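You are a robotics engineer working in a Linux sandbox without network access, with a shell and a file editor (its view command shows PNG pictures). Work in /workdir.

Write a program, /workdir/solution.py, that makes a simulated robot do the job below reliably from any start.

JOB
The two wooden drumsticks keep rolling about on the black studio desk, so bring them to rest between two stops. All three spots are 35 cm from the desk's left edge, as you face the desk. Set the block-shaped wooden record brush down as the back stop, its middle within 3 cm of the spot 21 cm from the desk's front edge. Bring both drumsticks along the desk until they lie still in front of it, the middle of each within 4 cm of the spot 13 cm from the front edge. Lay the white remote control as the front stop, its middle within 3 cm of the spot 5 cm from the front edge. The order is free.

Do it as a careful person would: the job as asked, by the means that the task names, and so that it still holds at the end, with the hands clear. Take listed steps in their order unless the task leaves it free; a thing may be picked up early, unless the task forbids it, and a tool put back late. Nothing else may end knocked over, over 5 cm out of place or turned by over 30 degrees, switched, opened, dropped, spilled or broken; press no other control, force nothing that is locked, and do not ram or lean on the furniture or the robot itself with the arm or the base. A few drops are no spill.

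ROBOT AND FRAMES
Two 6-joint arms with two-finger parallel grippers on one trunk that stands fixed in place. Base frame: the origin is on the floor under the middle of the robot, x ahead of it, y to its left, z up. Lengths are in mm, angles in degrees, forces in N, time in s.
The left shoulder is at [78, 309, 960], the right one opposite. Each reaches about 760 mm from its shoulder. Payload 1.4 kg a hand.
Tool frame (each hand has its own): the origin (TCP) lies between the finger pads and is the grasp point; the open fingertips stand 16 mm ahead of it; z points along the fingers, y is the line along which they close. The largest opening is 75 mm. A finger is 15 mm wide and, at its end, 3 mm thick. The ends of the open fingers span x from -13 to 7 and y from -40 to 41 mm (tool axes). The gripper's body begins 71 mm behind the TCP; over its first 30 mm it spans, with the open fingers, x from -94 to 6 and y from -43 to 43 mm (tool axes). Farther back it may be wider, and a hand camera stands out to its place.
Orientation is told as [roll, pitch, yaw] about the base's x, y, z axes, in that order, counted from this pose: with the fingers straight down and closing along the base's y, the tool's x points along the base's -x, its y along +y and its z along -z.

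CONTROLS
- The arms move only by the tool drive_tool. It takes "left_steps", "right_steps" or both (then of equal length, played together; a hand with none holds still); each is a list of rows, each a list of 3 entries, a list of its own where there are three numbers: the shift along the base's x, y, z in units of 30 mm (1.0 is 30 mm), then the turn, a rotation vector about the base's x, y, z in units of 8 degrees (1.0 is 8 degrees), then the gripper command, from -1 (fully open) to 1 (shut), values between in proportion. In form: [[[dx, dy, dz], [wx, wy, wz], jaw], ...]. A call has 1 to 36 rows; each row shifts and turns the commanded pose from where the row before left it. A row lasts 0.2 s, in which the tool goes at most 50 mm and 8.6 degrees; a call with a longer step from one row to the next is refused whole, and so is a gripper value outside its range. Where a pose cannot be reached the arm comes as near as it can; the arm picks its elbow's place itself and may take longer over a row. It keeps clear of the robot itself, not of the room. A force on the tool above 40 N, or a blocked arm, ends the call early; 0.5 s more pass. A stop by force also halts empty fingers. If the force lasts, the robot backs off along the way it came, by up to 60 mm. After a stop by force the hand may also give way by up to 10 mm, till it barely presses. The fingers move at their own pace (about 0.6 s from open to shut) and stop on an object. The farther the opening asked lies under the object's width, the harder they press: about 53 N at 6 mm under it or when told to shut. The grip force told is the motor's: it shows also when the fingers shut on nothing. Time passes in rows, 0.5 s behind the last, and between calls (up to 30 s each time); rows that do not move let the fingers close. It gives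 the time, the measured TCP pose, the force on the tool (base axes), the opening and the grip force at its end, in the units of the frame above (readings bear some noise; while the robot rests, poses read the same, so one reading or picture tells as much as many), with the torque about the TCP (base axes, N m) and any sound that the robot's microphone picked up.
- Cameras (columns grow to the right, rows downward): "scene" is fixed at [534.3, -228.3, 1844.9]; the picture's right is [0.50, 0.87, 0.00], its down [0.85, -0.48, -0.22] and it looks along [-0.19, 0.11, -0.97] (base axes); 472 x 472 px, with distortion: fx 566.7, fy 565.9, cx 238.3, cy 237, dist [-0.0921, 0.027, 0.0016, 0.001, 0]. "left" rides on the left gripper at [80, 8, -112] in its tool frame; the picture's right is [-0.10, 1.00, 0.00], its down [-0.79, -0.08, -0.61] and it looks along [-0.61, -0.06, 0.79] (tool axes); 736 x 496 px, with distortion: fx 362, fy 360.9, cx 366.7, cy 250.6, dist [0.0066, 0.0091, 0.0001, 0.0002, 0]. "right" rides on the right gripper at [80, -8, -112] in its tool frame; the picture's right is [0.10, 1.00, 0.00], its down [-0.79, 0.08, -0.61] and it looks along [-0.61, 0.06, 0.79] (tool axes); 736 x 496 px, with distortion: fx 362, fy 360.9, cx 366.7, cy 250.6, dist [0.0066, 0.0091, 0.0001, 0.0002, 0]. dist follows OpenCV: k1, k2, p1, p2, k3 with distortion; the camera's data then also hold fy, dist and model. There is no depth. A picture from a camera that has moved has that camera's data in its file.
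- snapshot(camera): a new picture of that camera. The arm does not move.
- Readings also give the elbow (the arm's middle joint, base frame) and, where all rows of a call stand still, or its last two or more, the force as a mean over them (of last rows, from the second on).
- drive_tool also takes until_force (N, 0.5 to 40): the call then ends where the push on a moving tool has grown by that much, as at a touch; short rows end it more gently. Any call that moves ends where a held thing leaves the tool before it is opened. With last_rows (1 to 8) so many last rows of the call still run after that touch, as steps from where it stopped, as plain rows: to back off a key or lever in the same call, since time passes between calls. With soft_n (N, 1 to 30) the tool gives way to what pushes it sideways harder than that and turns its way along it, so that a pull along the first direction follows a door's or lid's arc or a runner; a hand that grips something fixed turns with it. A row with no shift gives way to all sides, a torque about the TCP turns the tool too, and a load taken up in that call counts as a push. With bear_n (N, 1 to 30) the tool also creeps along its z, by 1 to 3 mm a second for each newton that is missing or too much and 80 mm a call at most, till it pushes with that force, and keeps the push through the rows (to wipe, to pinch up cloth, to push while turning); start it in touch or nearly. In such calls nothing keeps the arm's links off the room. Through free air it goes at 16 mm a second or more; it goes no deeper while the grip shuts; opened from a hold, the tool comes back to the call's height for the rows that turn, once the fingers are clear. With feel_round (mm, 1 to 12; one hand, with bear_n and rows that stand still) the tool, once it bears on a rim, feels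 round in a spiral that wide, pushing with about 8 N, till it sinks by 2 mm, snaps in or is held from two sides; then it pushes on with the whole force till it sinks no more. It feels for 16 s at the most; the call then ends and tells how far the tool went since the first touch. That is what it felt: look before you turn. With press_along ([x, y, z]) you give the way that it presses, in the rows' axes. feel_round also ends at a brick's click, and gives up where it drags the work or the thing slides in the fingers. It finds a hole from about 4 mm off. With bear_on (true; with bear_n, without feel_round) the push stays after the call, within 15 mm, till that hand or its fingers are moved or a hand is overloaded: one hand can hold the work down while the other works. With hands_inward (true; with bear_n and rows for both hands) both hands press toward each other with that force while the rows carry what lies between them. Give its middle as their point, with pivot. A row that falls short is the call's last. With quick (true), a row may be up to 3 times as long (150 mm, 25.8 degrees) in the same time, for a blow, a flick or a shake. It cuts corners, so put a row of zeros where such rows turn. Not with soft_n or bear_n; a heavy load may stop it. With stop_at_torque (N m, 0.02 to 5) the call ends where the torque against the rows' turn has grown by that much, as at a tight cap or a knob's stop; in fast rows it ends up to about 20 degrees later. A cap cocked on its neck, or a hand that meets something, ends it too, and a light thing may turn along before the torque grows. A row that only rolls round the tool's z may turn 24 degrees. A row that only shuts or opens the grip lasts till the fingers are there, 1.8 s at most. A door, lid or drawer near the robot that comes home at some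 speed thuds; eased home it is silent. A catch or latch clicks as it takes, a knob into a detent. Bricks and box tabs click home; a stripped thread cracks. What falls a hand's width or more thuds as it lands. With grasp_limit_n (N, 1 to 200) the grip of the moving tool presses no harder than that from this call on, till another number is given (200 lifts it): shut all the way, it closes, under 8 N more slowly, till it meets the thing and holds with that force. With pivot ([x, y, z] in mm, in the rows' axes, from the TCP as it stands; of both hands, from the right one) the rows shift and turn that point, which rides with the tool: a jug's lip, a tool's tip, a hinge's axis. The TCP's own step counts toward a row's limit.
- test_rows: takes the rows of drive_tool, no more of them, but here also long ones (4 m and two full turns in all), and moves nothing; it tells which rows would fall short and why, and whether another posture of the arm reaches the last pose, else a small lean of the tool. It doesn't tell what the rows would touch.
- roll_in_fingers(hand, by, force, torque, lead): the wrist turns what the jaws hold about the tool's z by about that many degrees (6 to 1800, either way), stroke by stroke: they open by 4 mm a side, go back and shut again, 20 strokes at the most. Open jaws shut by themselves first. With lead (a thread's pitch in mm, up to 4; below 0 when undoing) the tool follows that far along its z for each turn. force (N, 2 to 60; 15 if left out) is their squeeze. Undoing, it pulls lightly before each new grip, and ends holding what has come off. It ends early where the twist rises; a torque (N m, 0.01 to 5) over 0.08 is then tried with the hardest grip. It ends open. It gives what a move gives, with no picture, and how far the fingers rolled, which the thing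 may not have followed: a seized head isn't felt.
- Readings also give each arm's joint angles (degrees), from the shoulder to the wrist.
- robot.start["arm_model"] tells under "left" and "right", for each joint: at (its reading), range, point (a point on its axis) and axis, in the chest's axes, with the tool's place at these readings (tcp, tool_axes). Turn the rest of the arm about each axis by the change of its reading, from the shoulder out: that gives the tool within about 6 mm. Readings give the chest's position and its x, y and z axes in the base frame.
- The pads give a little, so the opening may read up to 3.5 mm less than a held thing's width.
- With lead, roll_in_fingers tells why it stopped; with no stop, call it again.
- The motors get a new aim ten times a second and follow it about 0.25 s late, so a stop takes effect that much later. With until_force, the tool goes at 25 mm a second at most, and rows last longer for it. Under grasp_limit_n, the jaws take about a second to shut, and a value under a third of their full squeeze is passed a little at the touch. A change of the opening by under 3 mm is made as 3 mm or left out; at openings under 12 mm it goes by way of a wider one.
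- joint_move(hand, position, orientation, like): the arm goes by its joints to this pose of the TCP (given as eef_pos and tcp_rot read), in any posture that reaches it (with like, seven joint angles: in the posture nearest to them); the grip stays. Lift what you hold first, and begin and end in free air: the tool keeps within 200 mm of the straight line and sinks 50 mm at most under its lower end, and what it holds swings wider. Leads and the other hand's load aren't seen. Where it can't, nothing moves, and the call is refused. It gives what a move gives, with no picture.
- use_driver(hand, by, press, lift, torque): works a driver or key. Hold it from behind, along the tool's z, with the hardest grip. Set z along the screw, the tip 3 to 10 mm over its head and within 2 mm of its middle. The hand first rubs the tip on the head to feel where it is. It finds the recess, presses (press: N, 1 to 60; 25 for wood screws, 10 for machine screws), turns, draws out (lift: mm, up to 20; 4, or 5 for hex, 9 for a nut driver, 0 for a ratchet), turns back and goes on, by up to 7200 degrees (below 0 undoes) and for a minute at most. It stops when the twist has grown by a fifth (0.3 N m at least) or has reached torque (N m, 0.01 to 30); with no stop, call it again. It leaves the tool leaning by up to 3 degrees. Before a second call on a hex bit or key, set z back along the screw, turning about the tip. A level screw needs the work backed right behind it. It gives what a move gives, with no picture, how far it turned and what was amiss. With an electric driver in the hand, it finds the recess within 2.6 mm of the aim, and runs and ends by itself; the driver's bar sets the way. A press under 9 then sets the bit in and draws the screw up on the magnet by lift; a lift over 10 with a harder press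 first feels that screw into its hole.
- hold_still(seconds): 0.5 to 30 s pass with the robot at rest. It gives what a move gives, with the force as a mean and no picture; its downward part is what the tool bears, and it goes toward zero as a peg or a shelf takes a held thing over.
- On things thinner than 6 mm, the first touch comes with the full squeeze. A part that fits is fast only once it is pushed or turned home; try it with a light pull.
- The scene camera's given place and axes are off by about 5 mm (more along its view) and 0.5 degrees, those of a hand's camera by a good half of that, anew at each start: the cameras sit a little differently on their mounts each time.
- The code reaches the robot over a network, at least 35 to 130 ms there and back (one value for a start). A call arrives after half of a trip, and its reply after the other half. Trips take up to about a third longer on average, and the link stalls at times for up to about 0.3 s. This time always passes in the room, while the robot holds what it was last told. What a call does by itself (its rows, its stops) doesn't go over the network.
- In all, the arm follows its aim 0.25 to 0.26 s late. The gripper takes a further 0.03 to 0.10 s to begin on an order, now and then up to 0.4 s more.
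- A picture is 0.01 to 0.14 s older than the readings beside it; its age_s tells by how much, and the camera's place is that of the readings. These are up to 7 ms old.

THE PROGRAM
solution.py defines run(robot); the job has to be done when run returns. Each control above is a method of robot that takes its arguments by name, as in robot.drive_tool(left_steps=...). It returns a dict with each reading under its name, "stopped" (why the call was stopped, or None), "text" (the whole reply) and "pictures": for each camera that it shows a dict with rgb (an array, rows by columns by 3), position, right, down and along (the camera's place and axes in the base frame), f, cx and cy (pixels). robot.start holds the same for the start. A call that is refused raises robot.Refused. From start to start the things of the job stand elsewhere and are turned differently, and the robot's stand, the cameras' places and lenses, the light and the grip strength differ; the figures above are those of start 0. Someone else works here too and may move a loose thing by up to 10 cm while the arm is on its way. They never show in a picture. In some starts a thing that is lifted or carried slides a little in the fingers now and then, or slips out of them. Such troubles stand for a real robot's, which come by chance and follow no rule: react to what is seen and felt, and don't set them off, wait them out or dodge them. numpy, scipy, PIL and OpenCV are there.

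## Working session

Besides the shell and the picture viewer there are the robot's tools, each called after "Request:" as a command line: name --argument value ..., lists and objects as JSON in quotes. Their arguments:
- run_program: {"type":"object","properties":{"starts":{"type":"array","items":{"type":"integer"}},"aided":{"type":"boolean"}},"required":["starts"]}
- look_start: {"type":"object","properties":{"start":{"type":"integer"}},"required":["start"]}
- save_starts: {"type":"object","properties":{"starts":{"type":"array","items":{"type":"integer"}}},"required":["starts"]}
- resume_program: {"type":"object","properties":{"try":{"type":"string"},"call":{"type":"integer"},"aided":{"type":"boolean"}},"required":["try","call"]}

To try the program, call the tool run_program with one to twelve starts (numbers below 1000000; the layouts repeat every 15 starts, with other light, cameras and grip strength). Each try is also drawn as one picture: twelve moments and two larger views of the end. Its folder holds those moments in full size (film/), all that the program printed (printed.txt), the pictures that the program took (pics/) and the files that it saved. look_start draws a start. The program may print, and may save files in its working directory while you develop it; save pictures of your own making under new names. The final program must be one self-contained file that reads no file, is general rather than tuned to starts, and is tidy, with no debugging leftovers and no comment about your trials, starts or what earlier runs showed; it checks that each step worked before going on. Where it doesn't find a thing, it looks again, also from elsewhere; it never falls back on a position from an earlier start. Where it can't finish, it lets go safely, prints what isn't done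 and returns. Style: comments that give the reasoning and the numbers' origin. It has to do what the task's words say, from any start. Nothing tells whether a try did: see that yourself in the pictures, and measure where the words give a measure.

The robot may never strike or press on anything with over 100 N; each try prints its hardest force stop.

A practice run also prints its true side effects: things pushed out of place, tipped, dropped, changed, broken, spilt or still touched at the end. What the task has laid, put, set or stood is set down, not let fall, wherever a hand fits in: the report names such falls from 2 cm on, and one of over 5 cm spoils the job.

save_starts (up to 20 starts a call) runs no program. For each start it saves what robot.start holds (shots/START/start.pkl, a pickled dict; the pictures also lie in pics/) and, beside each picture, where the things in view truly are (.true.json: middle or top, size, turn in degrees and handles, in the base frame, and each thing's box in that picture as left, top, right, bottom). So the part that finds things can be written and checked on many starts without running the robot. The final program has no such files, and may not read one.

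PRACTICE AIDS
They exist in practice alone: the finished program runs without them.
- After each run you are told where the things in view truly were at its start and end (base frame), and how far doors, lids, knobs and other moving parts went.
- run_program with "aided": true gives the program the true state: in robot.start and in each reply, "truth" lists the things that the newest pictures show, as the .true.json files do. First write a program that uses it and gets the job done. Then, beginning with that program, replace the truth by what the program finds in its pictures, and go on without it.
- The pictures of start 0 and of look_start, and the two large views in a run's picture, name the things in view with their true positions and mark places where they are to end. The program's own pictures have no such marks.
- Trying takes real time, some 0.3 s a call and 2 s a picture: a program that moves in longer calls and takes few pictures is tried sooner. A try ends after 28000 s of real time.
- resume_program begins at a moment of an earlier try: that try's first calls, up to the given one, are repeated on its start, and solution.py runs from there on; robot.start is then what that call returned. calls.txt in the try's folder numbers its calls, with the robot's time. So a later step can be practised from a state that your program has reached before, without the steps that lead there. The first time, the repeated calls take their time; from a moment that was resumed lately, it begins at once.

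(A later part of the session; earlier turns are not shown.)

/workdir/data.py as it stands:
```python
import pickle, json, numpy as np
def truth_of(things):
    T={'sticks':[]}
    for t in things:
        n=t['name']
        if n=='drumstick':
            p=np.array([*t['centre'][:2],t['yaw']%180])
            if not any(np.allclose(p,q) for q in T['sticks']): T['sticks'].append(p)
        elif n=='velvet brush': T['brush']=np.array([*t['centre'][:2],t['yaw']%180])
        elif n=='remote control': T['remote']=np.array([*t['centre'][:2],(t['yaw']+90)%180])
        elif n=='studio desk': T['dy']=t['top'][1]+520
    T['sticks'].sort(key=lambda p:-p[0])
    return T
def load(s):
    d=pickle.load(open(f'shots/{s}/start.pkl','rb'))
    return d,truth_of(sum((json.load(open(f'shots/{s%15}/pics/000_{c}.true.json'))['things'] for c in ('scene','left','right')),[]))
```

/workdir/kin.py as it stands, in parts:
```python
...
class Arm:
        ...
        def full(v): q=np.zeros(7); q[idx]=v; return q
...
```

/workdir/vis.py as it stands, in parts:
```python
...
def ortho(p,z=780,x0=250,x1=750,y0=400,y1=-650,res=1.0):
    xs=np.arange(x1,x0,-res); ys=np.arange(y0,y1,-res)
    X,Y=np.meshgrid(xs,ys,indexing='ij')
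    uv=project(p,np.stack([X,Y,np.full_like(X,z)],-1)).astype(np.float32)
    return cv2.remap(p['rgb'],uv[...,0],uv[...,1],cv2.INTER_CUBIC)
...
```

View /workdir/m.png

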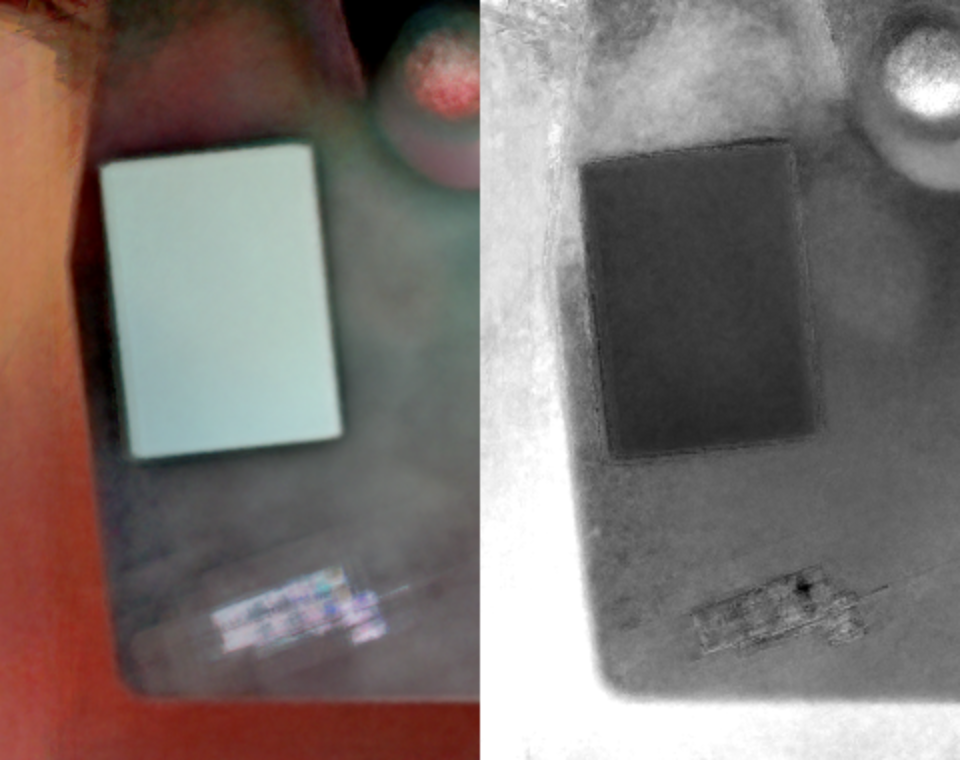

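```bash
cd /workdir
cat > p1_head.py <<'E'
"""Bring two drumsticks to rest between a record brush and a remote control.

The program goes round one loop: with both arms drawn back it measures the desk and the four
things in the scene camera, moves one thing that is not at its spot, and looks again.  A thing
that slipped, or that someone has moved, is thus simply found at a new place.

A pose on the desk is (x, y, direction of the long side in radians), in the base frame.
"""
import itertools
from typing import NamedTuple

import cv2
import numpy as np
from scipy.spatial.transform import Rotation

DESK_Z = 780.0           # height of the desk's top; each grasp feels for it as well
FROM_LEFT = 350.0        # all three spots, from the task
EDGE_LEAN = 0.11         # the desk's left edge runs outward by this much per mm of depth


class Kind(NamedTuple):
    """A thing's own measures and the task's measures for it, in mm."""
    name: str
    length: float
    width: float
    height: float
    from_front: float
    tolerance: float


BRUSH = Kind("record brush", 110, 35, 30, 210, 30)
STICK = Kind("drumstick", 405, 14, 14, 130, 40)
REMOTE = Kind("remote control", 120, 40, 14, 50, 30)


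# ---------------------------------------------------------------- geometry on the desk

def axes(angle):
    """Unit vectors along a direction and to its left."""
    c, s = np.cos(angle), np.sin(angle)
    return np.stack([c, s], -1), np.stack([-s, c], -1)


def half_turn(angle):
    """The shortest turn that does the same to a thing whose ends count alike."""
    return (angle + np.pi / 2) % np.pi - np.pi / 2


def placed(poses, points):
    """Points given in a thing's own axes, for each of its poses."""
    poses = np.asarray(poses)[..., None, :]
    along, across = axes(poses[..., 2])
    return poses[..., :2] + points[:, :1] * along + points[:, 1:] * across


def relative(pose, points):
    """Points in a thing's own axes."""
    return (points - pose[:2]) @ np.stack(axes(pose[2]), -1)


def grid(*ranges):
    """All combinations of the given values, one to a row."""
    return np.stack(np.meshgrid(*ranges, indexing="ij"), -1).reshape(-1, len(ranges))


def spread(half, step):
    """Values from -half to half."""
    return np.linspace(-half, half, int(round(2 * half / step)) + 1)


class Desk(NamedTuple):
    """The desk's own frame: depth from its front edge, and distance from its left edge."""
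    corner: np.ndarray   # a pose whose direction points to the back

    def measure(self, points):
        """Points as (from the front edge, from the left edge)."""
        return relative(self.corner, points) * [1, -1]

    def pose(self, from_front, from_left):
        """The pose of a thing that lies there, parallel to the front edge."""
        middle = placed(self.corner, np.array([[from_front, -from_left]]))[0]
        return np.array([*middle, self.corner[2] + np.pi / 2])


E
cat > p2_see.py <<'E'
# ---------------------------------------------------------------- seeing

def project(picture, points):
    """Pixels of base-frame points, by OpenCV's lens model; far outside for points not in view."""
    rays = points - np.asarray(picture["position"])
    depth = np.maximum(rays @ picture["along"], 1.0)
    x, y = rays @ picture["right"] / depth, rays @ picture["down"] / depth
    k1, k2, p1, p2, k3 = picture["dist"]
    r2 = np.minimum(x * x + y * y, 2.0)     # beyond any picture's corner the model is void
    radial = 1 + r2 * (k1 + r2 * (k2 + r2 * k3))
    u = x * radial + 2 * p1 * x * y + p2 * (r2 + 2 * x * x)
    v = y * radial + p1 * (r2 + 2 * y * y) + 2 * p2 * x * y
    return np.stack([picture["f"] * u + picture["cx"], picture["fy"] * v + picture["cy"]], -1)


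class TopView:
    """A picture redrawn on a level plane at 1 mm a pixel.

    It holds the logarithms of the colours, so that differences in it depend neither on the
    exposure nor on the colour cast.  What the camera does not see is NaN.
    """

    def __init__(self, picture, height, low=(200, -760), high=(700, 460)):
        self.low = np.floor(low)
        self.eye = np.asarray(picture["position"]) - [0, 0, DESK_Z + height]
        xs, ys = np.arange(self.low[0], high[0]), np.arange(self.low[1], high[1])
        self.points = grid(xs, ys).reshape(len(xs), len(ys), 2)
        level = np.full((len(xs), len(ys), 1), DESK_Z + height)
        pixels = project(picture, np.concatenate([self.points, level], -1)).astype(np.float32)
        # The 10 grey levels keep the grain of near-black pixels from counting as colour.
        colours = np.log(cv2.GaussianBlur(picture["rgb"].astype(np.float32), (0, 0), 0.6) + 10)
        if "hidden" in picture:
            colours[picture["hidden"]] = np.nan
        self.colours = cv2.remap(colours, pixels, None, cv2.INTER_LINEAR,
                                 borderValue=(np.nan,) * 3)

    def at(self, image, points):
        """The values of an image of this view at points on the plane."""
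        index = np.rint(points - self.low).astype(int)
        rows, columns = index[..., 0], index[..., 1]
        inside = (rows >= 0) & (rows < image.shape[0]) & (columns >= 0) & (columns < image.shape[1])
        values = image[np.where(inside, rows, 0), np.where(inside, columns, 0)]
        values[~inside] = np.nan
        return values


def blur(image, sigma):
    return cv2.GaussianBlur(image, (0, 0), sigma)


def mean_seen(values, axis, least=1):
    """The mean of the values that were seen; NaN where there are too few."""
    count = np.isfinite(values).sum(axis)
    return np.where(count >= least, np.nansum(values, axis) / np.maximum(count, 1), np.nan)


def peak(candidates, scores, width):
    """The middle of the best-scoring candidates, which is finer than their grid."""
    weights = np.exp((scores - scores.max()) / width)
    return weights @ candidates / weights.sum()


def find_front_edge(picture):
    """The front edge as a pose that points to the back, or None.

    The drumsticks and the piano keys under the desk make lines parallel to it, but shorter
    ones.  So the colour step counts stretch by stretch, each only up to a small limit, and the
    line that is an edge in most stretches wins.
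    """
    view = TopView(picture, 0)
    colours = blur(view.colours, 1.0)
    ys = np.arange(-600, 200, 8.0)

    def scores(lines, limit):
        behind, before = (view.at(colours, placed(lines, grid([side], ys))) for side in (4, -4))
        steps = mean_seen((before - behind).reshape(len(lines), 10, 10, 3), 2, least=5)
        return np.nansum(np.minimum(np.linalg.norm(steps, axis=-1), limit), 1) / limit

    lines = grid(np.arange(230, 500, 2.0), [0], np.radians(spread(12, 0.4)))
    support = scores(lines, 0.3)
    if support.max() < 3.5:
        return None
    lines = lines[support.argmax()] + grid(spread(5, 0.5), [0], np.radians(spread(0.8, 0.1)))
    return peak(lines, scores(lines, 0.6), 0.15)


def find_desk(picture, front):
    """The desk's frame, from where the grey top gives way to the red floor on the left, or None."""
    view = TopView(picture, 0)
    redness = blur(view.colours[..., 0] - view.colours[..., 1], 1.5)
    # Behind the rounded corner and before the notebook, whose own side lies close to the edge.
    depths = np.arange(20, 120, 3.0)
    edge = np.stack([depths, (depths - STICK.from_front) * EDGE_LEAN], -1)
    corners = np.array([[*point, front[2]]
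                        for point in placed(front, grid([0], np.arange(60, 430.0)))])

    def band(offsets):
        return mean_seen(np.stack([view.at(redness, placed(corners, edge + [0, offset]))
                                   for offset in offsets]), 0)

    # The step has to show close to the line and farther off, which rules out spots of light.
    steps = np.minimum(band([2, 4, 6]) - band([-2, -4, -6]),
                       band([6, 12, 18]) - band([-8, -16, -24, -32]))
    scores = np.nan_to_num(mean_seen(np.clip(steps, -0.5, 0.5), 1, least=12))
    if scores.max() < 0.08:
        return None
    near = np.abs(np.arange(len(scores)) - scores.argmax()) < 8
    return Desk(peak(corners[near], scores[near], 0.02))


def find_block(picture, kind, desk, near=None):
    """The pose of the brush or the remote, anywhere on the desk or near a given pose, or None.

    Its outline is laid over the picture, and all its sides have to show a step in the colour
    that sets it apart: yellow for the wood, and blue for the white plastic, which is bluer than
    the notebook and the drumsticks.
    """
    if near is None:
        view = TopView(picture, kind.height - 2)
        middles = placed(desk.corner, grid(np.arange(0, 300, 7.0), -np.arange(20, 800, 7.0)))
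        angles = np.radians(np.arange(0, 180, 10.0))
    else:
        view = TopView(picture, kind.height - 2, near[:2] - 150, near[:2] + 150)
        middles = near[:2] + grid(spread(42, 6), spread(42, 6))
        angles = near[2] + np.radians(spread(20, 5))
    red, green, blue = np.moveaxis(view.colours, -1, 0)
    colour = np.minimum(red, green) - blue if kind is BRUSH else (2 * blue - green) * 0.35

    half = np.array([kind.length, kind.width]) / 2
    rim = np.concatenate([grid(np.linspace(-0.8, 0.8, 6), [1]), grid(np.linspace(-0.8, 0.8, 6), [-1]),
                          grid([1], np.linspace(-0.6, 0.6, 6)), grid([-1], np.linspace(-0.6, 0.6, 6))])
    outward = np.trunc(rim)
    # A side that faces the camera shows below the top, shifted towards the camera's foot.
    shrink = 1 - view.eye[2] / (view.eye[2] + kind.height / 2)

    def scores(poses, image, margins):
        inner = placed(poses, rim * half - outward * margins)
        outer = placed(poses, rim * half + outward * margins)
        to_eye = view.eye[:2] - outer
        faces_eye = np.sum(to_eye * (outer - inner), -1, keepdims=True) > 0
        steps = view.at(image, inner) - view.at(image, outer + faces_eye * to_eye * shrink)
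        sides = mean_seen(np.clip(steps, -0.5, 0.5).reshape(len(poses), 4, 6), 2, least=2)
        # One end may be out of sight, but no more.
        seen = np.isfinite(sides[:, :2]).all(1) & np.isfinite(sides[:, 2:]).any(1)
        return np.where(seen, (mean_seen(sides, 1) + np.fmin.reduce(sides, 1)) / 2, -1.0)

    rough, fine = blur(colour, 2.5), blur(colour, 1.2)
    poses = np.concatenate([np.insert(middles, 2, angle, 1) for angle in angles])
    found = np.concatenate([scores(part, rough, [7, 7]) for part in np.array_split(poses, len(angles))])
    poses = poses[found.argmax()] + grid(spread(10, 1), spread(10, 1), np.radians(spread(10, 1)))
    found = scores(poses, fine, [6, 4])
    DBG.append((kind.name, found.max()))
    return peak(poses, found, 0.012) if found.max() > 0.1 else None


def find_sticks(picture, desk, near=None):
    """The drumsticks in view, the plainest first, each as (pose, play).

    Play is how far along its length the stick may lie from that pose, either way: nothing
    where both its ends are seen.  With a pose given, only the desk around it is searched.
    """
    bounds = () if near is None else (near[:2] - 130, near[:2] + 130)
    view = TopView(picture, STICK.height / 2, *bounds)
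    green = view.colours[..., 1]
    unseen = np.isnan(green)
    if unseen.all():
        return []
    green = np.where(unseen, np.nanmedian(green), green)

    def morph(image, operation, size):
        disc = cv2.getStructuringElement(cv2.MORPH_ELLIPSE, (size, size))
        return cv2.morphologyEx(image, operation, disc)

    # Keep what is bright and narrower than 33 mm: that takes two sticks side by side, but
    # neither the remote nor, with its letters filled in, the keyboard.
    bright = green - morph(morph(green, cv2.MORPH_CLOSE, 9), cv2.MORPH_OPEN, 33)
    bright = np.clip((bright - 0.4) / 0.4, 0, 1)
    bright[desk.measure(view.points)[..., 0] < -4] = 0
    solid = morph(bright, cv2.MORPH_OPEN, 5)[::2, ::2]     # without the glint on the desk's edge
    points, weights = view.points[::2, ::2][solid > 0], solid[solid > 0]
    bright[unseen] = np.nan

    sticks = []
    while len(sticks) < 3 and weights.sum() > 100:
        # Hough transform: the band of a stick's width that holds most of the points.
        angles = np.radians(np.arange(0, 180, 0.5))
        bins = np.rint(axes(angles)[1] @ points.T).astype(int) + 1200
        votes = np.array([np.bincount(row, weights, 2400) for row in bins])
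        votes = cv2.GaussianBlur(votes, (0, 1), 4)
        row, column = np.unravel_index(votes.argmax(), votes.shape)
        line = np.array([*(axes(angles[row])[1] * (column - 1200)), angles[row]])

        # The stretch of a stick's length that covers most of what is bright along that line.
        places = np.arange(-1200, 1200.0)
        profile = view.at(bright, placed(line, grid(places, [-2, 0, 2]))).reshape(-1, 3)
        profile = np.fmax.reduce(profile, 1)
        cover = np.convolve(np.nan_to_num(profile, nan=0.1), np.ones(int(STICK.length)), "same")
        fits = places[cover > cover.max() - 2]
        pose = np.array([*placed(line, np.array([[(fits[0] + fits[-1]) / 2, 0]]))[0], line[2]])

        offsets = relative(pose, points)
        own = (np.abs(offsets) < [STICK.length / 2 + 10, STICK.width / 2 + 2]).all(1)
        seen = weights[own].sum() * 4 / STICK.width          # 4 mm^2 to a point
        DBG.append(("stick", seen))
        if seen < 60:
            break
        slope, shift = np.polyfit(*offsets[own].T, 1, w=np.sqrt(weights[own]))
        pose = pose + [*(axes(pose[2])[1] * shift), np.arctan(slope)]
        if seen > (60 if near is not None else 130):
            sticks.append((pose, (fits[-1] - fits[0]) / 2))
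        points, weights = points[~own], weights[~own]
    return sticks


DBG = []
E
cat p1_head.py p2_see.py > sol_dev.py
cat > t_scene.py <<'E'
import sys,time; from data import *; import sol_dev as S
np.set_printoptions(precision=1,suppress=True,linewidth=200)
rows=[]
def err(p,t): return np.array([p[0]-t[0],p[1]-t[1],np.degrees(S.half_turn(p[2]-np.radians(t[2])))])
t0=time.time()
for s in range(int(sys.argv[1]),int(sys.argv[2])):
    d,T=load(s); p=d['pictures']['scene']; S.DBG.clear()
    f=S.find_front_edge(p); desk=S.find_desk(p,f) if f is not None else None
    if desk is None: print(s,'no desk',f); continue
    b=S.find_block(p,S.BRUSH,desk); r=S.find_block(p,S.REMOTE,desk); st=S.find_sticks(p,desk)
    # errors in the desk's frame, against the nominal corner
    def dm(q): m=desk.measure(q[:2]); return np.array([351+m[0],296+T['dy']-m[1],q[2]-desk.corner[2]])
    eb=err(dm(b),T['brush']) if b is not None else np.full(3,np.nan); er=err(dm(r),T['remote']) if r is not None else np.full(3,np.nan)
    es=[min((err(dm(q),t) for q,_ in st),key=lambda e:abs(e[0])+abs(e[2]),default=np.full(3,np.nan)) for t in T['sticks']]
    row=np.r_[eb,er,es[0],es[1]]; rows.append(row)
    if not (np.abs(row)<np.tile([5,8,2.5],4)).all() or len(st)!=2: print(s,row,len(st),[round(x[1]) for x in st],[round(float(v),2) for _,v in S.DBG])
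R=np.array(rows); print('med',np.nanmedian(R,0)); print('mad',1.48*np.nanmedian(np.abs(R-np.nanmedian(R,0)),0)); print((time.time()-t0)/len(R))
E
python3 t_scene.py 0 75
```

```text
0 [3.6 6.5 1.9 1.3 3.5 0.8 8.5 6.4 0.9 8.6 5.  0.9] 3 [2, 11, 2] [0.17, 0.46, 407.6, 291.08, 286.66]
3 no desk [404.8   0.   -0.1]
4 [ 2.9 -0.2  0.6  1.7 -0.3 -0.3  0.8 -4.1 -0.2  0.4 -4.  -0. ] 3 [6, 11, 6] [0.14, 0.49, 439.15, 172.71, 403.58]
5 [ 4.8  3.9  1.2  2.5 -0.1  0.5  7.5  2.8  0.7  7.6  2.1  0.7] 3 [75, 2, 2] [0.17, 0.49, 346.24, 425.83, 400.92]
7 [ 3.3  3.1  2.1 -0.   0.2  1.8 10.1 -4.4  1.4  8.9 -7.5  1.9] 3 [11, 4, 5] [0.16, 0.25, 341.94, 397.83, 368.66]
8 [  1.3   6.9   0.6   1.7   5.6  -0.7  -2.1 -18.1  -0.5  -2.4 -52.2  -0.4] 2 [29, 64] [0.16, 0.45, 367.36, 232.21, 108.37, 67.97, 42.89]
9 [  2.6   0.9   7.1 -40.  -16.6   8.7  24.7  14.6   8.4  20.3  50.4   5.2] 3 [22, 54, 68] [0.15, 0.43, 374.96, 252.8, 211.27]
10 [-0.1  7.  -0.1  1.2  5.2 -0.8 -1.1  6.9 -0.5 -1.9  7.1 -0.3] 3 [4, 3, 11] [0.16, 0.44, 402.6, 418.76, 133.45]
12 [-0.8  7.   0.3 -0.6  3.9 -0.2 -0.7  5.6 -0.4 -1.1  7.1  0. ] 3 [2, 20, 2] [0.19, 0.44, 404.22, 208.69, 244.91]
14 [-27.2  -2.   -8.9  23.9   4.3 -11.  -57.5  48.4 -10.3 -11.5  13.4  -9.3] 1 [42] [0.15, 0.48, 325.21, 81.3, 33.19]
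15 [-179.7 -139.8  -64.2    1.     1.7   -0.4    0.5    4.    -0.1    0.5    4.    -0.1] 2 [2, 2] [0.17, 0.44, 426.89, 319.45, 58.29]
16 [ -0.8   5.9   0.9   1.9   5.3  -0.2  -0.9 -57.6  -0.2  -0.8   3.6  -0.2] 2 [62, 4] [0.24, 0.44, 281.22, 235.0, 70.69, 31.47]
19 [  4.1   5.4   0.8   1.1   4.6   0.5   4.    6.7   0.4   4.  -21.5   0.3] 3 [4, 26, 22] [0.17, 0.47, 427.05, 329.07, 224.61]
20 [-2.7  0.7  1.6 -5.5 -4.4  0.3 -2.6 -2.5  0.7 -2.7 -3.6  0.6] 2 [2, 2] [0.12, 0.33, 420.44, 454.87, 47.52]
21 [ 0.5  1.9  2.1  7.9  1.9 -0.5  4.8 -2.6 -0.8  3.9  1.4 -0.5] 2 [3, 5] [0.31, 0.4, 407.32, 320.77, 83.61, 45.37]
22 [ 1.7  3.   0.6 -0.5 -0.1  0.6  5.9  0.3  0.9  5.5 -2.9  1. ] 3 [3, 11, 4] [0.16, 0.43, 411.28, 259.67, 287.86]
24 [  6.3   2.2   2.   -2.2   1.2   0.9   9.1   0.8   1.6  10.5 -65.3   1.3] 3 [30, 4, 64] [0.16, 0.39, 430.65, 312.55, 238.97]
26 [ 0.9  7.7  0.1  1.4  4.8 -0.2  1.6 10.3  0.1  1.6  8.9  0.3] 2 [2, 2] [0.16, 0.47, 390.99, 313.8, 75.92, 45.65]
27 [  0.4   3.3   1.4   1.2   2.8   1.3   0.6  -2.2  -0.4   0.  -85.1   0.1] 3 [4, 83, 11] [0.22, 0.25, 341.52, 239.67, 154.28]
28 [-0.8  2.1 -0.2  2.5  2.4  0.1  1.1 -0.5 -0.4  0.9  1.8 -0.1] 3 [5, 4, 4] [0.27, 0.42, 197.4, 248.64, 230.58]
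29 [163.2  94.2   2.8   1.7   1.1  -0.4   0.5   0.6  -0.2   0.2  -0.   -0.1] 3 [3, 3, 11] [0.19, 0.46, 335.18, 281.68, 180.32]
30 [3.8 2.7 1.6 1.6 1.2 0.2 4.2 0.7 0.3 4.  0.9 0.3] 3 [4, 10, 3] [0.14, 0.45, 334.75, 138.16, 228.24]
31 [2.4 4.4 0.7 1.7 0.9 0.5 3.7 3.7 0.1 3.2 0.5 0.3] 3 [2, 3, 27] [0.12, 0.47, 454.52, 416.48, 196.53]
32 [-1.8  4.3  1.   0.6  1.1  0.2  0.3 40.3  0.7  2.3 95.6  0.2] 2 [38, 94] [0.18, 0.43, 228.82, 203.29, 64.0, 50.47]
34 [-141.1  -65.4  -61.2    1.6    0.4   -0.3    0.3   -0.9   -0.2   -0.1   -0.2   -0.3] 2 [4, 4] [0.18, 0.5, 451.92, 403.19, 53.23]
35 [  3.3   8.4   1.1   3.1   7.6  -0.4  -0.5 -22.3  -0.5  -1.1 -54.4  -0.4] 3 [30, 64, 13] [0.21, 0.45, 357.49, 233.5, 159.97]
40 [-0.7  3.8  0.7  0.6  2.1 -0.3  0.7  4.  -0.2  0.1  3.4 -0.1] 3 [2, 2, 11] [0.12, 0.43, 380.78, 416.52, 209.78]
41 [ -0.7   5.9   0.2   2.7   4.5  -0.7  -2.3 -58.5  -0.3  -1.3   6.6  -0.5] 2 [66, 2] [0.22, 0.46, 225.51, 227.99, 51.16]
42 [ 0.5  8.7  2.2 -2.9  2.6  0.9  7.4  6.   1.   7.9  7.5  1.4] 3 [3, 2, 2] [0.19, 0.46, 428.38, 404.29, 293.75]
43 [ 0.3  7.3  0.6  1.2  3.4  0.7  3.4  9.1  0.   4.8 10.9  0.4] 3 [104, 3, 6] [0.13, 0.49, 290.73, 398.86, 390.62]
44 [7.2 3.3 0.  2.8 3.1 0.2 6.9 1.6 0.5 6.2 1.  0.5] 3 [4, 3, 23] [0.15, 0.46, 420.44, 301.5, 203.0]
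45 [  19.5    6.4    1.6   18.8    3.7    0.5  -22.3    0.3    0.5  -18.7 -247.5    0.5] 3 [16, 3, 4] [0.19, 0.45, 537.84, 389.85, 302.68]
46 [ 1.6  0.4  0.5  0.7 -0.6  0.2  1.3 -3.4  0.   1.  -5.1  0.1] 3 [3, 6, 26] [0.13, 0.48, 453.41, 419.77, 142.67]
50 [  1.7  40.    0.7   5.3  33.3   0.4  -1.    4.1  -0.7  -1.5 -25.4  -0.5] 2 [37, 67] [0.21, 0.37, 332.0, 224.94, 61.89, 28.59]
53 [  2.1   3.6   0.4   1.1   4.4  -0.8  -1.4   4.2  -0.4  -2.1 -26.9  -0.6] 2 [4, 30] [0.17, 0.48, 420.49, 331.13, 86.91, 45.21]
55 [ 4.4  2.6  0.1  2.4  0.8 -0.1  1.   0.6 -0.2  0.5  0.1  0.1] 3 [3, 4, 11] [0.13, 0.45, 439.97, 305.5, 145.43]
56 [ -0.2   5.4  -0.6   2.7   4.9  -0.9  -1.7 -52.6  -0.3  -1.5   6.4  -0.1] 2 [62, 2] [0.2, 0.45, 254.26, 197.65, 68.08, 34.08]
57 [ 0.9  6.2  0.1  0.3  5.1 -0.3  0.9  6.6 -0.3  1.1  9.5  0.1] 2 [2, 2] [0.18, 0.45, 425.97, 410.77, 58.84]
58 no desk [337.2   0.    0. ]
60 [   1.1    4.5    2.1  -13.  -583.6   41.3   13.7   -1.4    2.2   13.3   -3.5    2.2] 3 [6, 4, 4] [0.2, 0.19, 532.14, 306.65, 212.79]
64 [ 4.   3.2  1.2  2.9  3.2  0.1  1.4  2.3 -0.2  0.8  2.  -0.3] 3 [4, 5, 8] [0.17, 0.48, 445.14, 295.87, 156.24]
65 [   2.4   -0.9    1.1   -0.3 -541.7   39.1   -0.9  -56.4   -0.7   -1.7  -68.8   -0.5] 2 [51, 64] [0.23, 0.17, 269.64, 228.21, 71.87, 44.18]
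67 [ 2.5  2.2 -0.6  1.5  0.3  0.1  3.5  2.5  0.3  3.5  0.2  0.7] 3 [3, 2, 20] [0.13, 0.49, 400.52, 378.98, 151.26]
68 [138.8  87.5   2.7   1.9   3.9  -0.7  -1.8   6.6  -0.5  -2.    0.6  -0.6] 2 [2, 7] [0.21, 0.46, 431.48, 394.24, 43.07]
70 [ 2.3 -1.7  0.3  2.2  0.4  0.1  4.7 -5.8  0.3  3.4 -7.   0.4] 3 [6, 6, 14] [0.18, 0.47, 409.06, 427.73, 145.6]
71 [ -1.4   3.5   0.5   2.3   2.4  -0.2  -0.9 -24.3  -0.3  -0.8   3.9  -0.2] 2 [31, 3] [0.18, 0.4, 351.23, 203.24, 49.18]
73 [ 3.1  1.6  1.3  1.7 -0.3  0.6  5.9 -1.8  0.3  6.6 -0.6  0.6] 3 [68, 4, 2] [0.14, 0.47, 272.88, 417.44, 409.1]
74 [5.9 5.1 2.  0.7 3.2 0.7 8.6 3.9 1.  7.8 2.4 0.9] 3 [4, 10, 4] [0.15, 0.45, 419.37, 248.65, 305.44]
med [ 1.7  3.3  0.6  1.6  1.6 -0.   0.8  0.8 -0.1  0.7  0.7 -0. ]
mad [2.6 2.6 1.  1.1 2.4 0.4 2.2 4.9 0.4 2.4 5.2 0.4]
2.4276126410863172
```

```bash
cd /workdir; python3 - <<'E'
import re
s=open('p2_see.py').read()
old=s[s.index("    view = TopView(picture, 0)\n    colours = blur(view.colours, 1.0)"):s.index("def find_desk(")]
new='''    view = TopView(picture, 0)
    colours = blur(view.colours, 1.0)
    ys = np.arange(-600, 200, 8.0)
    top = np.nanmedian(view.at(colours[..., 1], grid(np.arange(400, 600, 10.0), ys)))

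    def scores(lines, limit):
        behind, before = (view.at(colours, placed(lines, grid([side], ys))) for side in (3, -3))
        behind[behind[..., 1] > top + 0.6] = np.nan      # too bright for the black top
        steps = mean_seen((before - behind).reshape(len(lines), 10, 10, 3), 2, least=7)
        return np.nansum(np.minimum(np.linalg.norm(steps, axis=-1), limit), 1) / limit

    lines = grid(np.arange(230, 500, 2.0), [0], np.radians(spread(12, 0.3)))
    support = scores(lines, 0.3)
    DBG.append(("front", support.max()))
    if support.max() < 3.5:
        return None
    lines = lines[support.argmax()] + grid(spread(4, 0.5), [0], np.radians(spread(0.6, 0.1)))
    return peak(lines, scores(lines, 0.5), 0.15)


'''
s=s.replace(old,new)
open('p2_see.py','w').write(s)
E
cat p1_head.py p2_see.py > sol_dev.py
cat > t2.py <<'E'
from data import *; import sol_dev as S
np.set_printoptions(precision=2,suppress=True,linewidth=200)
D={'brush':[],'remote':[]}; F=[]
for s in range(75):
    d,T=load(s); p=d['pictures']['scene']; S.DBG.clear()
    f=S.find_front_edge(p); desk=S.find_desk(p,f)
    if desk is None: print(s,'nodesk'); continue
    r=S.find_block(p,S.REMOTE,desk); 
    if r is None or np.abs(r[:2]-T['remote'][:2]).max()>22: print(s,'noremote'); continue
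    off=r[:2]-T['remote'][:2]; m=desk.measure(r[:2])
    row=[T['remote'][0]-m[0],T['remote'][1]+m[1]-T['dy'],np.degrees(f[2]),S.DBG[0][1]]; F.append(row)
    if abs(row[0]-351)>4 or abs(row[1]-296)>6 or abs(row[2])>1.2: print(s,np.array(row))
    for k,K in (('brush',S.BRUSH),('remote',S.REMOTE)):
        v=S.TopView(p,K.height-2); c=S.blur(v.colours,2); q=np.r_[T[k][:2]+off,np.radians(T[k][2])]
        for sg in (1,-1):
            i=v.at(c,S.placed(q,S.grid(S.spread(35,5),[sg*7]))); o=v.at(c,S.placed(q,S.grid(S.spread(35,5),[sg*32])))
            if desk.measure(S.placed(q,S.grid([0],[sg*32])))[0,0]>15: D[k].append(np.nanmean(i-o,0))
print(np.mean(F,0),np.std(F,0))
for k in D:
    X=np.array(D[k]); X=X[np.isfinite(X).all(1)]; m=X.mean(0); C=np.cov(X.T); w=np.linalg.solve(C+0.0005*np.eye(3),m); w/=np.abs(w).max()
    print(k,m,X.std(0),'lda',w,(X@w).mean(),(X@w).std())
    for w in ([.35,.65,-1],[.5,.5,-1],[.5,.7,-1],[.6,.8,-1],[0,-1,2],[0,0,1],[.3,-1,1.4]): z=X@w; print('   ',w,z.mean().round(2),z.std().round(2),z.min().round(2))
E
python3 t2.py
```

```text
3 [343.75 291.19   0.59   7.67]
7 [346.32 293.93   0.98   9.  ]
9 [340.56 295.66  -2.09   7.34]
11 [344.86 293.9    0.4    9.14]
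16 [346.95 290.12   0.06   9.  ]
20 [344.17 297.56   0.55   9.15]
21 [342.68 293.8    1.33   9.  ]
27 [346.95 292.68   0.11   8.25]
35 [347.16 288.18   0.77   8.91]
36 [321.34 291.55  -0.38   8.63]
41 [360.44 293.86  -0.89   8.18]
48 [345.78 295.12   0.59   8.99]
50 [346.01 262.59   0.17   8.64]
58 nodesk
60 noremote
65 noremote
70 [350.46 296.15  -1.2   10.  ]
73 [346.53 294.54   0.74   9.9 ]
[348.35 293.37   0.18   9.19] [4.   4.22 0.51 0.67]
brush [0.67 0.37 0.15] [0.18 0.21 0.19] lda [ 0.3   0.83 -1.  ] 0.35466601041661716 0.05838505829017981
    [0.35, 0.65, -1] 0.32 0.06 0.12
    [0.5, 0.5, -1] 0.37 0.08 0.13
    [0.5, 0.7, -1] 0.44 0.08 0.28
    [0.6, 0.8, -1] 0.54 0.1 0.4
    [0, -1, 2] -0.06 0.18 -0.5
    [0, 0, 1] 0.15 0.19 -0.42
    [0.3, -1, 1.4] 0.05 0.11 -0.15
remote [1.04 1.07 1.16] [0.19 0.18 0.15] lda [ 0.11 -0.78  1.  ] 0.4411057101910843 0.035830937972378823
    [0.35, 0.65, -1] -0.1 0.05 -0.3
    [0.5, 0.5, -1] -0.1 0.07 -0.35
    [0.5, 0.7, -1] 0.11 0.08 -0.14
    [0.6, 0.8, -1] 0.32 0.11 0.04
    [0, -1, 2] 1.24 0.13 0.46
    [0, 0, 1] 1.16 0.15 0.37
    [0.3, -1, 1.4] 0.86 0.09 0.39
```

```bash
cd /workdir; cat > t3.py <<'E'
import sys; from data import *; import sol_dev as S; from vis import *
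ims=[]
for s in map(int,sys.argv[1:]):
    d,T=load(s); p=d['pictures']['scene']; f=S.find_front_edge(p)
    im=gam(ortho(p,x0=290,x1=410,y0=340,y1=-620,res=0.6))
    for q in S.placed(f,S.grid([0],np.arange(-600,300,40.))): cv2.circle(im,(int((340-q[1])/.6),int((410-q[0])/.6)),2,(0,255,0),-1)
    cv2.putText(im,f"{s} {p['position']}",(2,14),0,0.5,(255,255,0)); ims.append(im)
cv2.imwrite('m.png',np.vstack(ims)[...,::-1])
E
python3 t3.py 3 9 11 21 36 41 58
```

```text
(no output)
```

View /workdir/m.png

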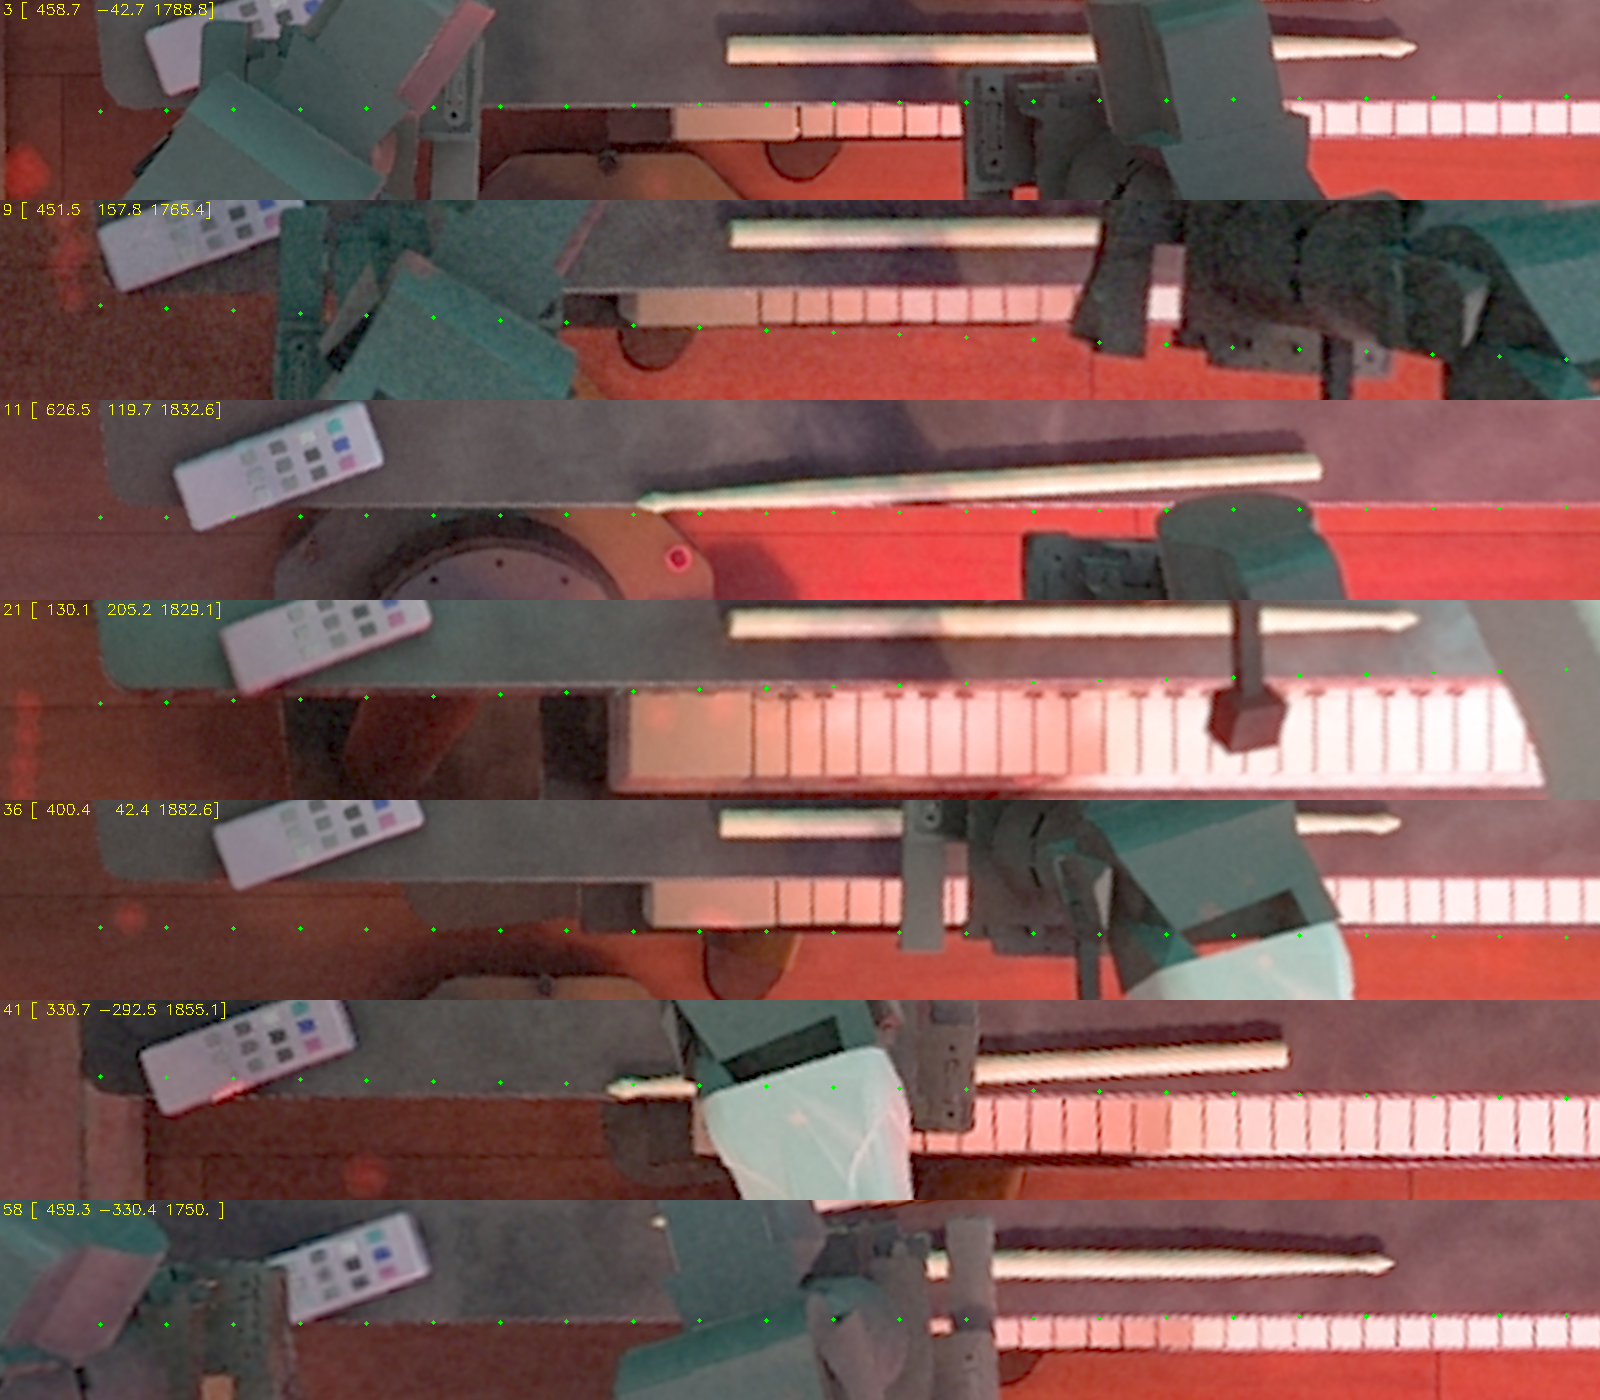

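```bash
cd /workdir; python3 - <<'E'
s=open('p2_see.py').read()
old=s[s.index("def find_front_edge("):s.index("def find_desk(")]
new='''def find_front_edge(picture):
    """The front edge as a pose that points to the back, or None.

    It is the longest line with an even, dark top behind it and another colour before it.  The
    step counts only up to a small limit at each point, since the drumsticks and the piano keys
    under the desk make stronger lines, but shorter ones.
    """
    view = TopView(picture, 0)
    colours = cv2.GaussianBlur(view.colours, (0, 0), sigmaX=3.0, sigmaY=0.8)
    ys = np.arange(-600, 240, 7.0)
    top = np.nanmedian(view.at(colours[..., 1], grid(np.arange(400, 600, 10.0), ys)))

    def scores(lines):
        before, behind, farther = (view.at(colours, placed(lines, grid([depth], ys)))
                                   for depth in (-3, 3, 11))
        steps = (np.linalg.norm(before - behind, axis=-1)
                 - np.linalg.norm(farther - behind, axis=-1))
        steps[behind[..., 1] > top + 0.7] = 0
        return np.nansum(np.clip(steps / 0.4, 0, 1), 1) * 7     # mm of edge

    lines = grid(np.arange(230, 500, 2.0), [0], np.radians(spread(12, 0.3)))
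    support = scores(lines)
    DBG.append(("front", support.max()))
    if support.max() < 200:
        return None
    lines = lines[support.argmax()] + grid(spread(4, 0.5), [0], np.radians(spread(0.6, 0.1)))
    return peak(lines, scores(lines), 15)


'''
s=s.replace(old,new)
s=s.replace('''    red, green, blue = np.moveaxis(view.colours, -1, 0)
    colour = np.minimum(red, green) - blue if kind is BRUSH else (2 * blue - green) * 0.35
''','''    colour = view.colours @ np.float32([0.55, 0.8, -1] if kind is BRUSH else [0.1, -0.8, 1])
    if kind is BRUSH and near is None:
        colour[(desk.measure(view.points) < 0).any(-1)] = np.nan   # the floor is brown too
''')
s=s.replace('''        # One end may be out of sight, but no more.
        seen = np.isfinite(sides[:, :2]).all(1) & np.isfinite(sides[:, 2:]).any(1)
        return np.where(seen, (mean_seen(sides, 1) + np.fmin.reduce(sides, 1)) / 2, -1.0)
''','''        # A side out of sight counts as half as plain as the others; two are too many.
        sides = np.where(np.isnan(sides), mean_seen(sides, 1, least=3)[:, None] / 2, sides)
        return np.nan_to_num((sides.mean(1) + sides.min(1)) / 2, nan=-1)
''')
s=s.replace("np.arange(0, 300, 7.0)","np.arange(0, 280, 7.0)")
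open('p2_see.py','w').write(s)
E
cat p1_head.py p2_see.py > sol_dev.py; python3 t2.py | head -14;  python3 t_scene.py 0 75 | cut -c1-190; python3 -c "
from data import *
P=np.array([np.r_[load(s)[0]['pictures']['scene']['position'],load(s)[0]['pictures']['scene']['f']] for s in range(75)]); print(P.min(0),P.max(0)); print(P[np.argsort(P[:,0])[:6]])"
```

```text
3 [344.42 291.45   0.47 489.41]
7 [346.77 294.95   1.02 569.77]
9 noremote
11 [346.09 292.11   3.46 597.26]
26 [345.55 287.97   3.87 476.98]
27 [346.49 292.74   0.17 485.2 ]
35 [351.09 289.27   0.23 613.69]
50 [348.29 263.53  -0.09 538.94]
58 nodesk
60 [342.58 297.57   0.49 586.03]
65 [359.69 303.01   0.54 543.29]
[350.23 293.78   0.37 636.86] [ 2.08  4.33  0.62 80.18]
brush [0.67 0.36 0.15] [0.18 0.21 0.19] lda [ 0.29  0.82 -1.  ] 0.3429830882295431 0.05697629248088321
    [0.35, 0.65, -1] 0.32 0.06 0.12
3 [-0.5  0.  -0.2  6.6  4.5  9.  -1.3 -1.4  0.3 -1.9 -2.4 -0.3] 2 [4, 4] [489.41, 0.43, 0.2, 350.8, 307.66, 75.63, 47.2]
8 [ -2.4   5.2   0.5  -0.5   5.2  -0.2  -2.2 -18.4  -0.3  -2.4 -52.7  -0.2] 3 [29, 64, 12] [620.39, 0.43, 0.41, 367.36, 232.21, 145.55]
9 [ -84.9   -8.5   -3.2  228.1 -442.3   49.6    nan    nan    nan    nan    nan    nan] 0 [] [437.8, 0.47, 0.2, 83.28, 36.51]
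10 [-1.7  4.8 -0.8 -0.5  4.8 -0.2 -0.7  6.8 -0.2 -1.5  7.2 -0.1] 3 [2, 3, 11] [708.27, 0.32, 0.41, 399.9, 418.76, 166.53]
11 [ -2.6  -1.8  -3.    4.9   3.9  -3.3 -24.1   4.1  -3.6 -16.    7.4  -3.1] 2 [2, 2] [597.26, 0.38, 0.45, 395.22, 159.35, 50.82]
14 [-1.4  0.3  0.4  1.1  0.5 -0.3 -1.  -1.9 -0.1 -0.3 36.4 -0.2] 2 [36, 4] [548.43, 0.47, 0.45, 361.39, 353.91, 5.03]
16 [ -0.8   3.7  -0.4   1.1   5.3  -0.2  -1.5 -57.6  -0.2  -1.4   3.6  -0.2] 2 [62, 4] [666.89, 0.44, 0.41, 281.22, 235.0, 70.69, 31.47]
19 [ -0.7   3.6   0.1  -0.2   4.8  -0.2  -1.7   6.6  -0.2  -2.  -21.1  -0.4] 3 [4, 26, 21] [632.58, 0.41, 0.43, 427.05, 329.07, 147.43]
24 [ -1.1  -0.5   0.5   0.1   1.6   0.2  -1.4   0.5   0.1  -2.3 -64.1  -0.2] 3 [4, 64, 32] [664.16, 0.42, 0.36, 312.55, 238.97, 130.37]
26 [ -2.9   1.1  -3.3   5.4   8.   -3.8 -25.1  11.3  -3.7  38.9 -42.7  -6.7] 1 [2] [476.98, 0.39, 0.43, 390.99, 78.33, 75.92, 9.04]
27 [  0.6   0.3  -0.8   4.5   3.3   2.1  -1.4  -2.2  -1.   -3.1 -84.5  -0.5] 2 [4, 83] [485.2, 0.39, 0.25, 341.52, 239.67, 51.96]
32 [-1.8  2.4 -0.1  1.1  0.5 -0.4 -2.7 39.8  0.2 -0.7 95.7 -0.3] 2 [38, 94] [582.16, 0.41, 0.45, 228.82, 203.29, 64.0, 50.47]
35 [ -0.9   6.1   0.6  -0.1   6.7   0.4  -1.3 -22.7  -0.2  -1.8 -55.1  -0.1] 3 [30, 64, 11] [613.69, 0.41, 0.4, 357.49, 233.5, 152.67]
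40 [-2.6  2.3  0.1 -0.5  1.8 -0.2 -1.1  3.9 -0.3 -1.5  2.9 -0. ] 3 [3, 2, 11] [707.96, 0.29, 0.39, 381.58, 416.52, 161.05]
41 [  0.8   3.9  -0.1   3.3   4.1  -0.7  -0.1 -58.5  -0.2   0.6   6.5  -0.3] 2 [66, 2] [585.41, 0.44, 0.42, 225.51, 227.99, 51.16]
42 [-3.1  5.3 -0.2 -0.4  3.9 -0.4 -2.6  5.8 -0.6 -2.8  8.9 -0.2] 2 [2, 2] [619.06, 0.41, 0.42, 404.29, 293.75, 61.9, 67.56, 56.79]
43 [-4.6  5.3 -0.4 -2.8  2.8  0.  -5.   8.3 -0.6 -4.  10.7 -0.2] 2 [3, 6] [728.53, 0.38, 0.47, 398.86, 390.62, 53.82]
50 [ -1.4  35.9  -0.6   2.7  32.5   0.8  -1.8   3.3  -0.4  -2.1 -26.4  -0.3] 2 [37, 67] [538.94, 0.4, 0.35, 332.0, 224.94, 61.89, 28.59]
53 [ -0.7   2.5   0.7  -0.1   4.2  -0.6  -1.6   4.2  -0.2  -2.3 -27.1  -0.4] 2 [4, 30] [628.66, 0.43, 0.43, 420.49, 331.13, 99.9, 45.21]
56 [  0.2   4.3  -0.2   3.1   4.7  -0.4  -1.  -52.6  -0.3  -0.9   6.3  -0.1] 2 [62, 2] [584.05, 0.44, 0.4, 254.26, 197.78, 68.08, 34.08]
57 [-2.2  5.3  0.  -0.2  5.6 -1.1 -3.   6.4 -0.8 -3.1  9.8 -0.4] 2 [2, 2] [611.3, 0.39, 0.4, 425.97, 410.77, 58.84]
58 no desk [337.4   0.    0. ]
60 [ -0.6  -1.   -0.2   8.4  -1.6 -10.2  -1.2  -0.5  -0.3  -1.6  -0.6  -0.3] 2 [4, 4] [586.03, 0.44, 0.14, 306.65, 212.79, 87.62, 43.7]
65 [  1.2  -2.4  -0.1  -8.7  -7.   17.6  -1.1 -56.6  -0.6  -1.9 -69.2  -0.3] 2 [51, 64] [543.29, 0.46, 0.12, 269.64, 228.21, 71.87, 37.29]
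70 [-1.8 -2.7 -0.4  1.1  0.2 -0.8 -0.8 -5.8 -0.3 -2.  -6.6 -0.1] 3 [6, 6, 14] [719.12, 0.32, 0.42, 409.06, 427.73, 140.28]
71 [  0.5   2.8  -0.4   3.2   2.6  -0.3  -0.8 -24.2  -0.4  -0.5   4.2  -0.3] 2 [31, 3] [502.96, 0.37, 0.37, 351.23, 203.24, 49.18]
med [-1.3  1.  -0.1  0.4  1.3 -0.3 -2.2  0.5 -0.4 -2.3  0.7 -0.3]
mad [1.1 2.6 0.4 0.9 2.1 0.3 1.2 5.  0.2 1.1 4.3 0.2]
2.1330605294253373
[ 130.1 -397.6 1698.8  362.9] [ 732.5  270.5 2067.4  573.5]
[[ 130.1  205.2 1829.1  551.5]
 [ 245.7  234.6 1842.6  568.4]
 [ 311.7  192.  1851.6  511.6]
 [ 330.7 -292.5 1855.1  468.7]
 [ 342.3 -259.7 1862.3  482.3]
 [ 353.9 -106.6 1888.9  362.9]]
```

```bash
cd /workdir; python3 - <<'E'
s=open('p2_see.py').read()
old=s[s.index("    def scores(lines):\n        before"):s.index("    lines = grid(np.arange(230")]
new='''    def scores(lines):
        beyond, before, behind, farther = (view.at(colours, placed(lines, grid([depth], ys)))
                                           for depth in (-24, -3, 3, 19))
        step = np.minimum(np.linalg.norm(before - behind, axis=-1),
                          np.linalg.norm(beyond - farther, axis=-1))
        even = np.clip(1.5 - np.linalg.norm(farther - behind, axis=-1) / 0.3, 0, 1)
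        dark = behind[..., 1] < top + 0.7
        return np.nansum(np.clip(step / 0.3, 0, 1) * even * dark, 1) * 7     # mm of edge

'''
s=s.replace(old,new)
open('p2_see.py','w').write(s)
E
cat p1_head.py p2_see.py > sol_dev.py; cat > t4.py <<'E'
from data import *; import sol_dev as S
np.set_printoptions(precision=2,suppress=True,linewidth=200)
F=[]
for s in range(75):
    d,T=load(s); p=d['pictures']['scene']; S.DBG.clear()
    f=S.find_front_edge(p)
    if f is None: print(s,'none',S.DBG); continue
    desk=S.Desk(np.array([*S.placed(f,np.array([[0,296.+T['dy']]]))[0],f[2]]))
    r=S.find_block(p,S.REMOTE,desk,near=np.r_[T['remote'][:2],np.radians(T['remote'][2])]); 
    if r is None or S.DBG[-1][1]<0.3: x=np.nan
    else: x=T['remote'][0]-desk.measure(r[:2])[0]
    row=[x,np.degrees(f[2]),S.DBG[0][1]]; F.append(row)
    if abs(row[0]-351)>3.5 or abs(row[1])>1.3 or row[2]<330: print(s,np.array(row))
print(np.nanmean(F,0),np.nanstd(F,0))
E
python3 t4.py
```

```text
7 [   nan   1.38 405.24]
9 [442.39   2.98 382.43]
11 [367.77   2.82 403.79]
26 [361.23   3.92 403.44]
43 [354.81   0.35 620.73]
52 [402.84   0.63 388.04]
61 [354.65  -0.25 476.98]
67 [398.92   0.89 389.42]
[354.9    0.39 529.3 ] [13.61  0.66 82.34]
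```

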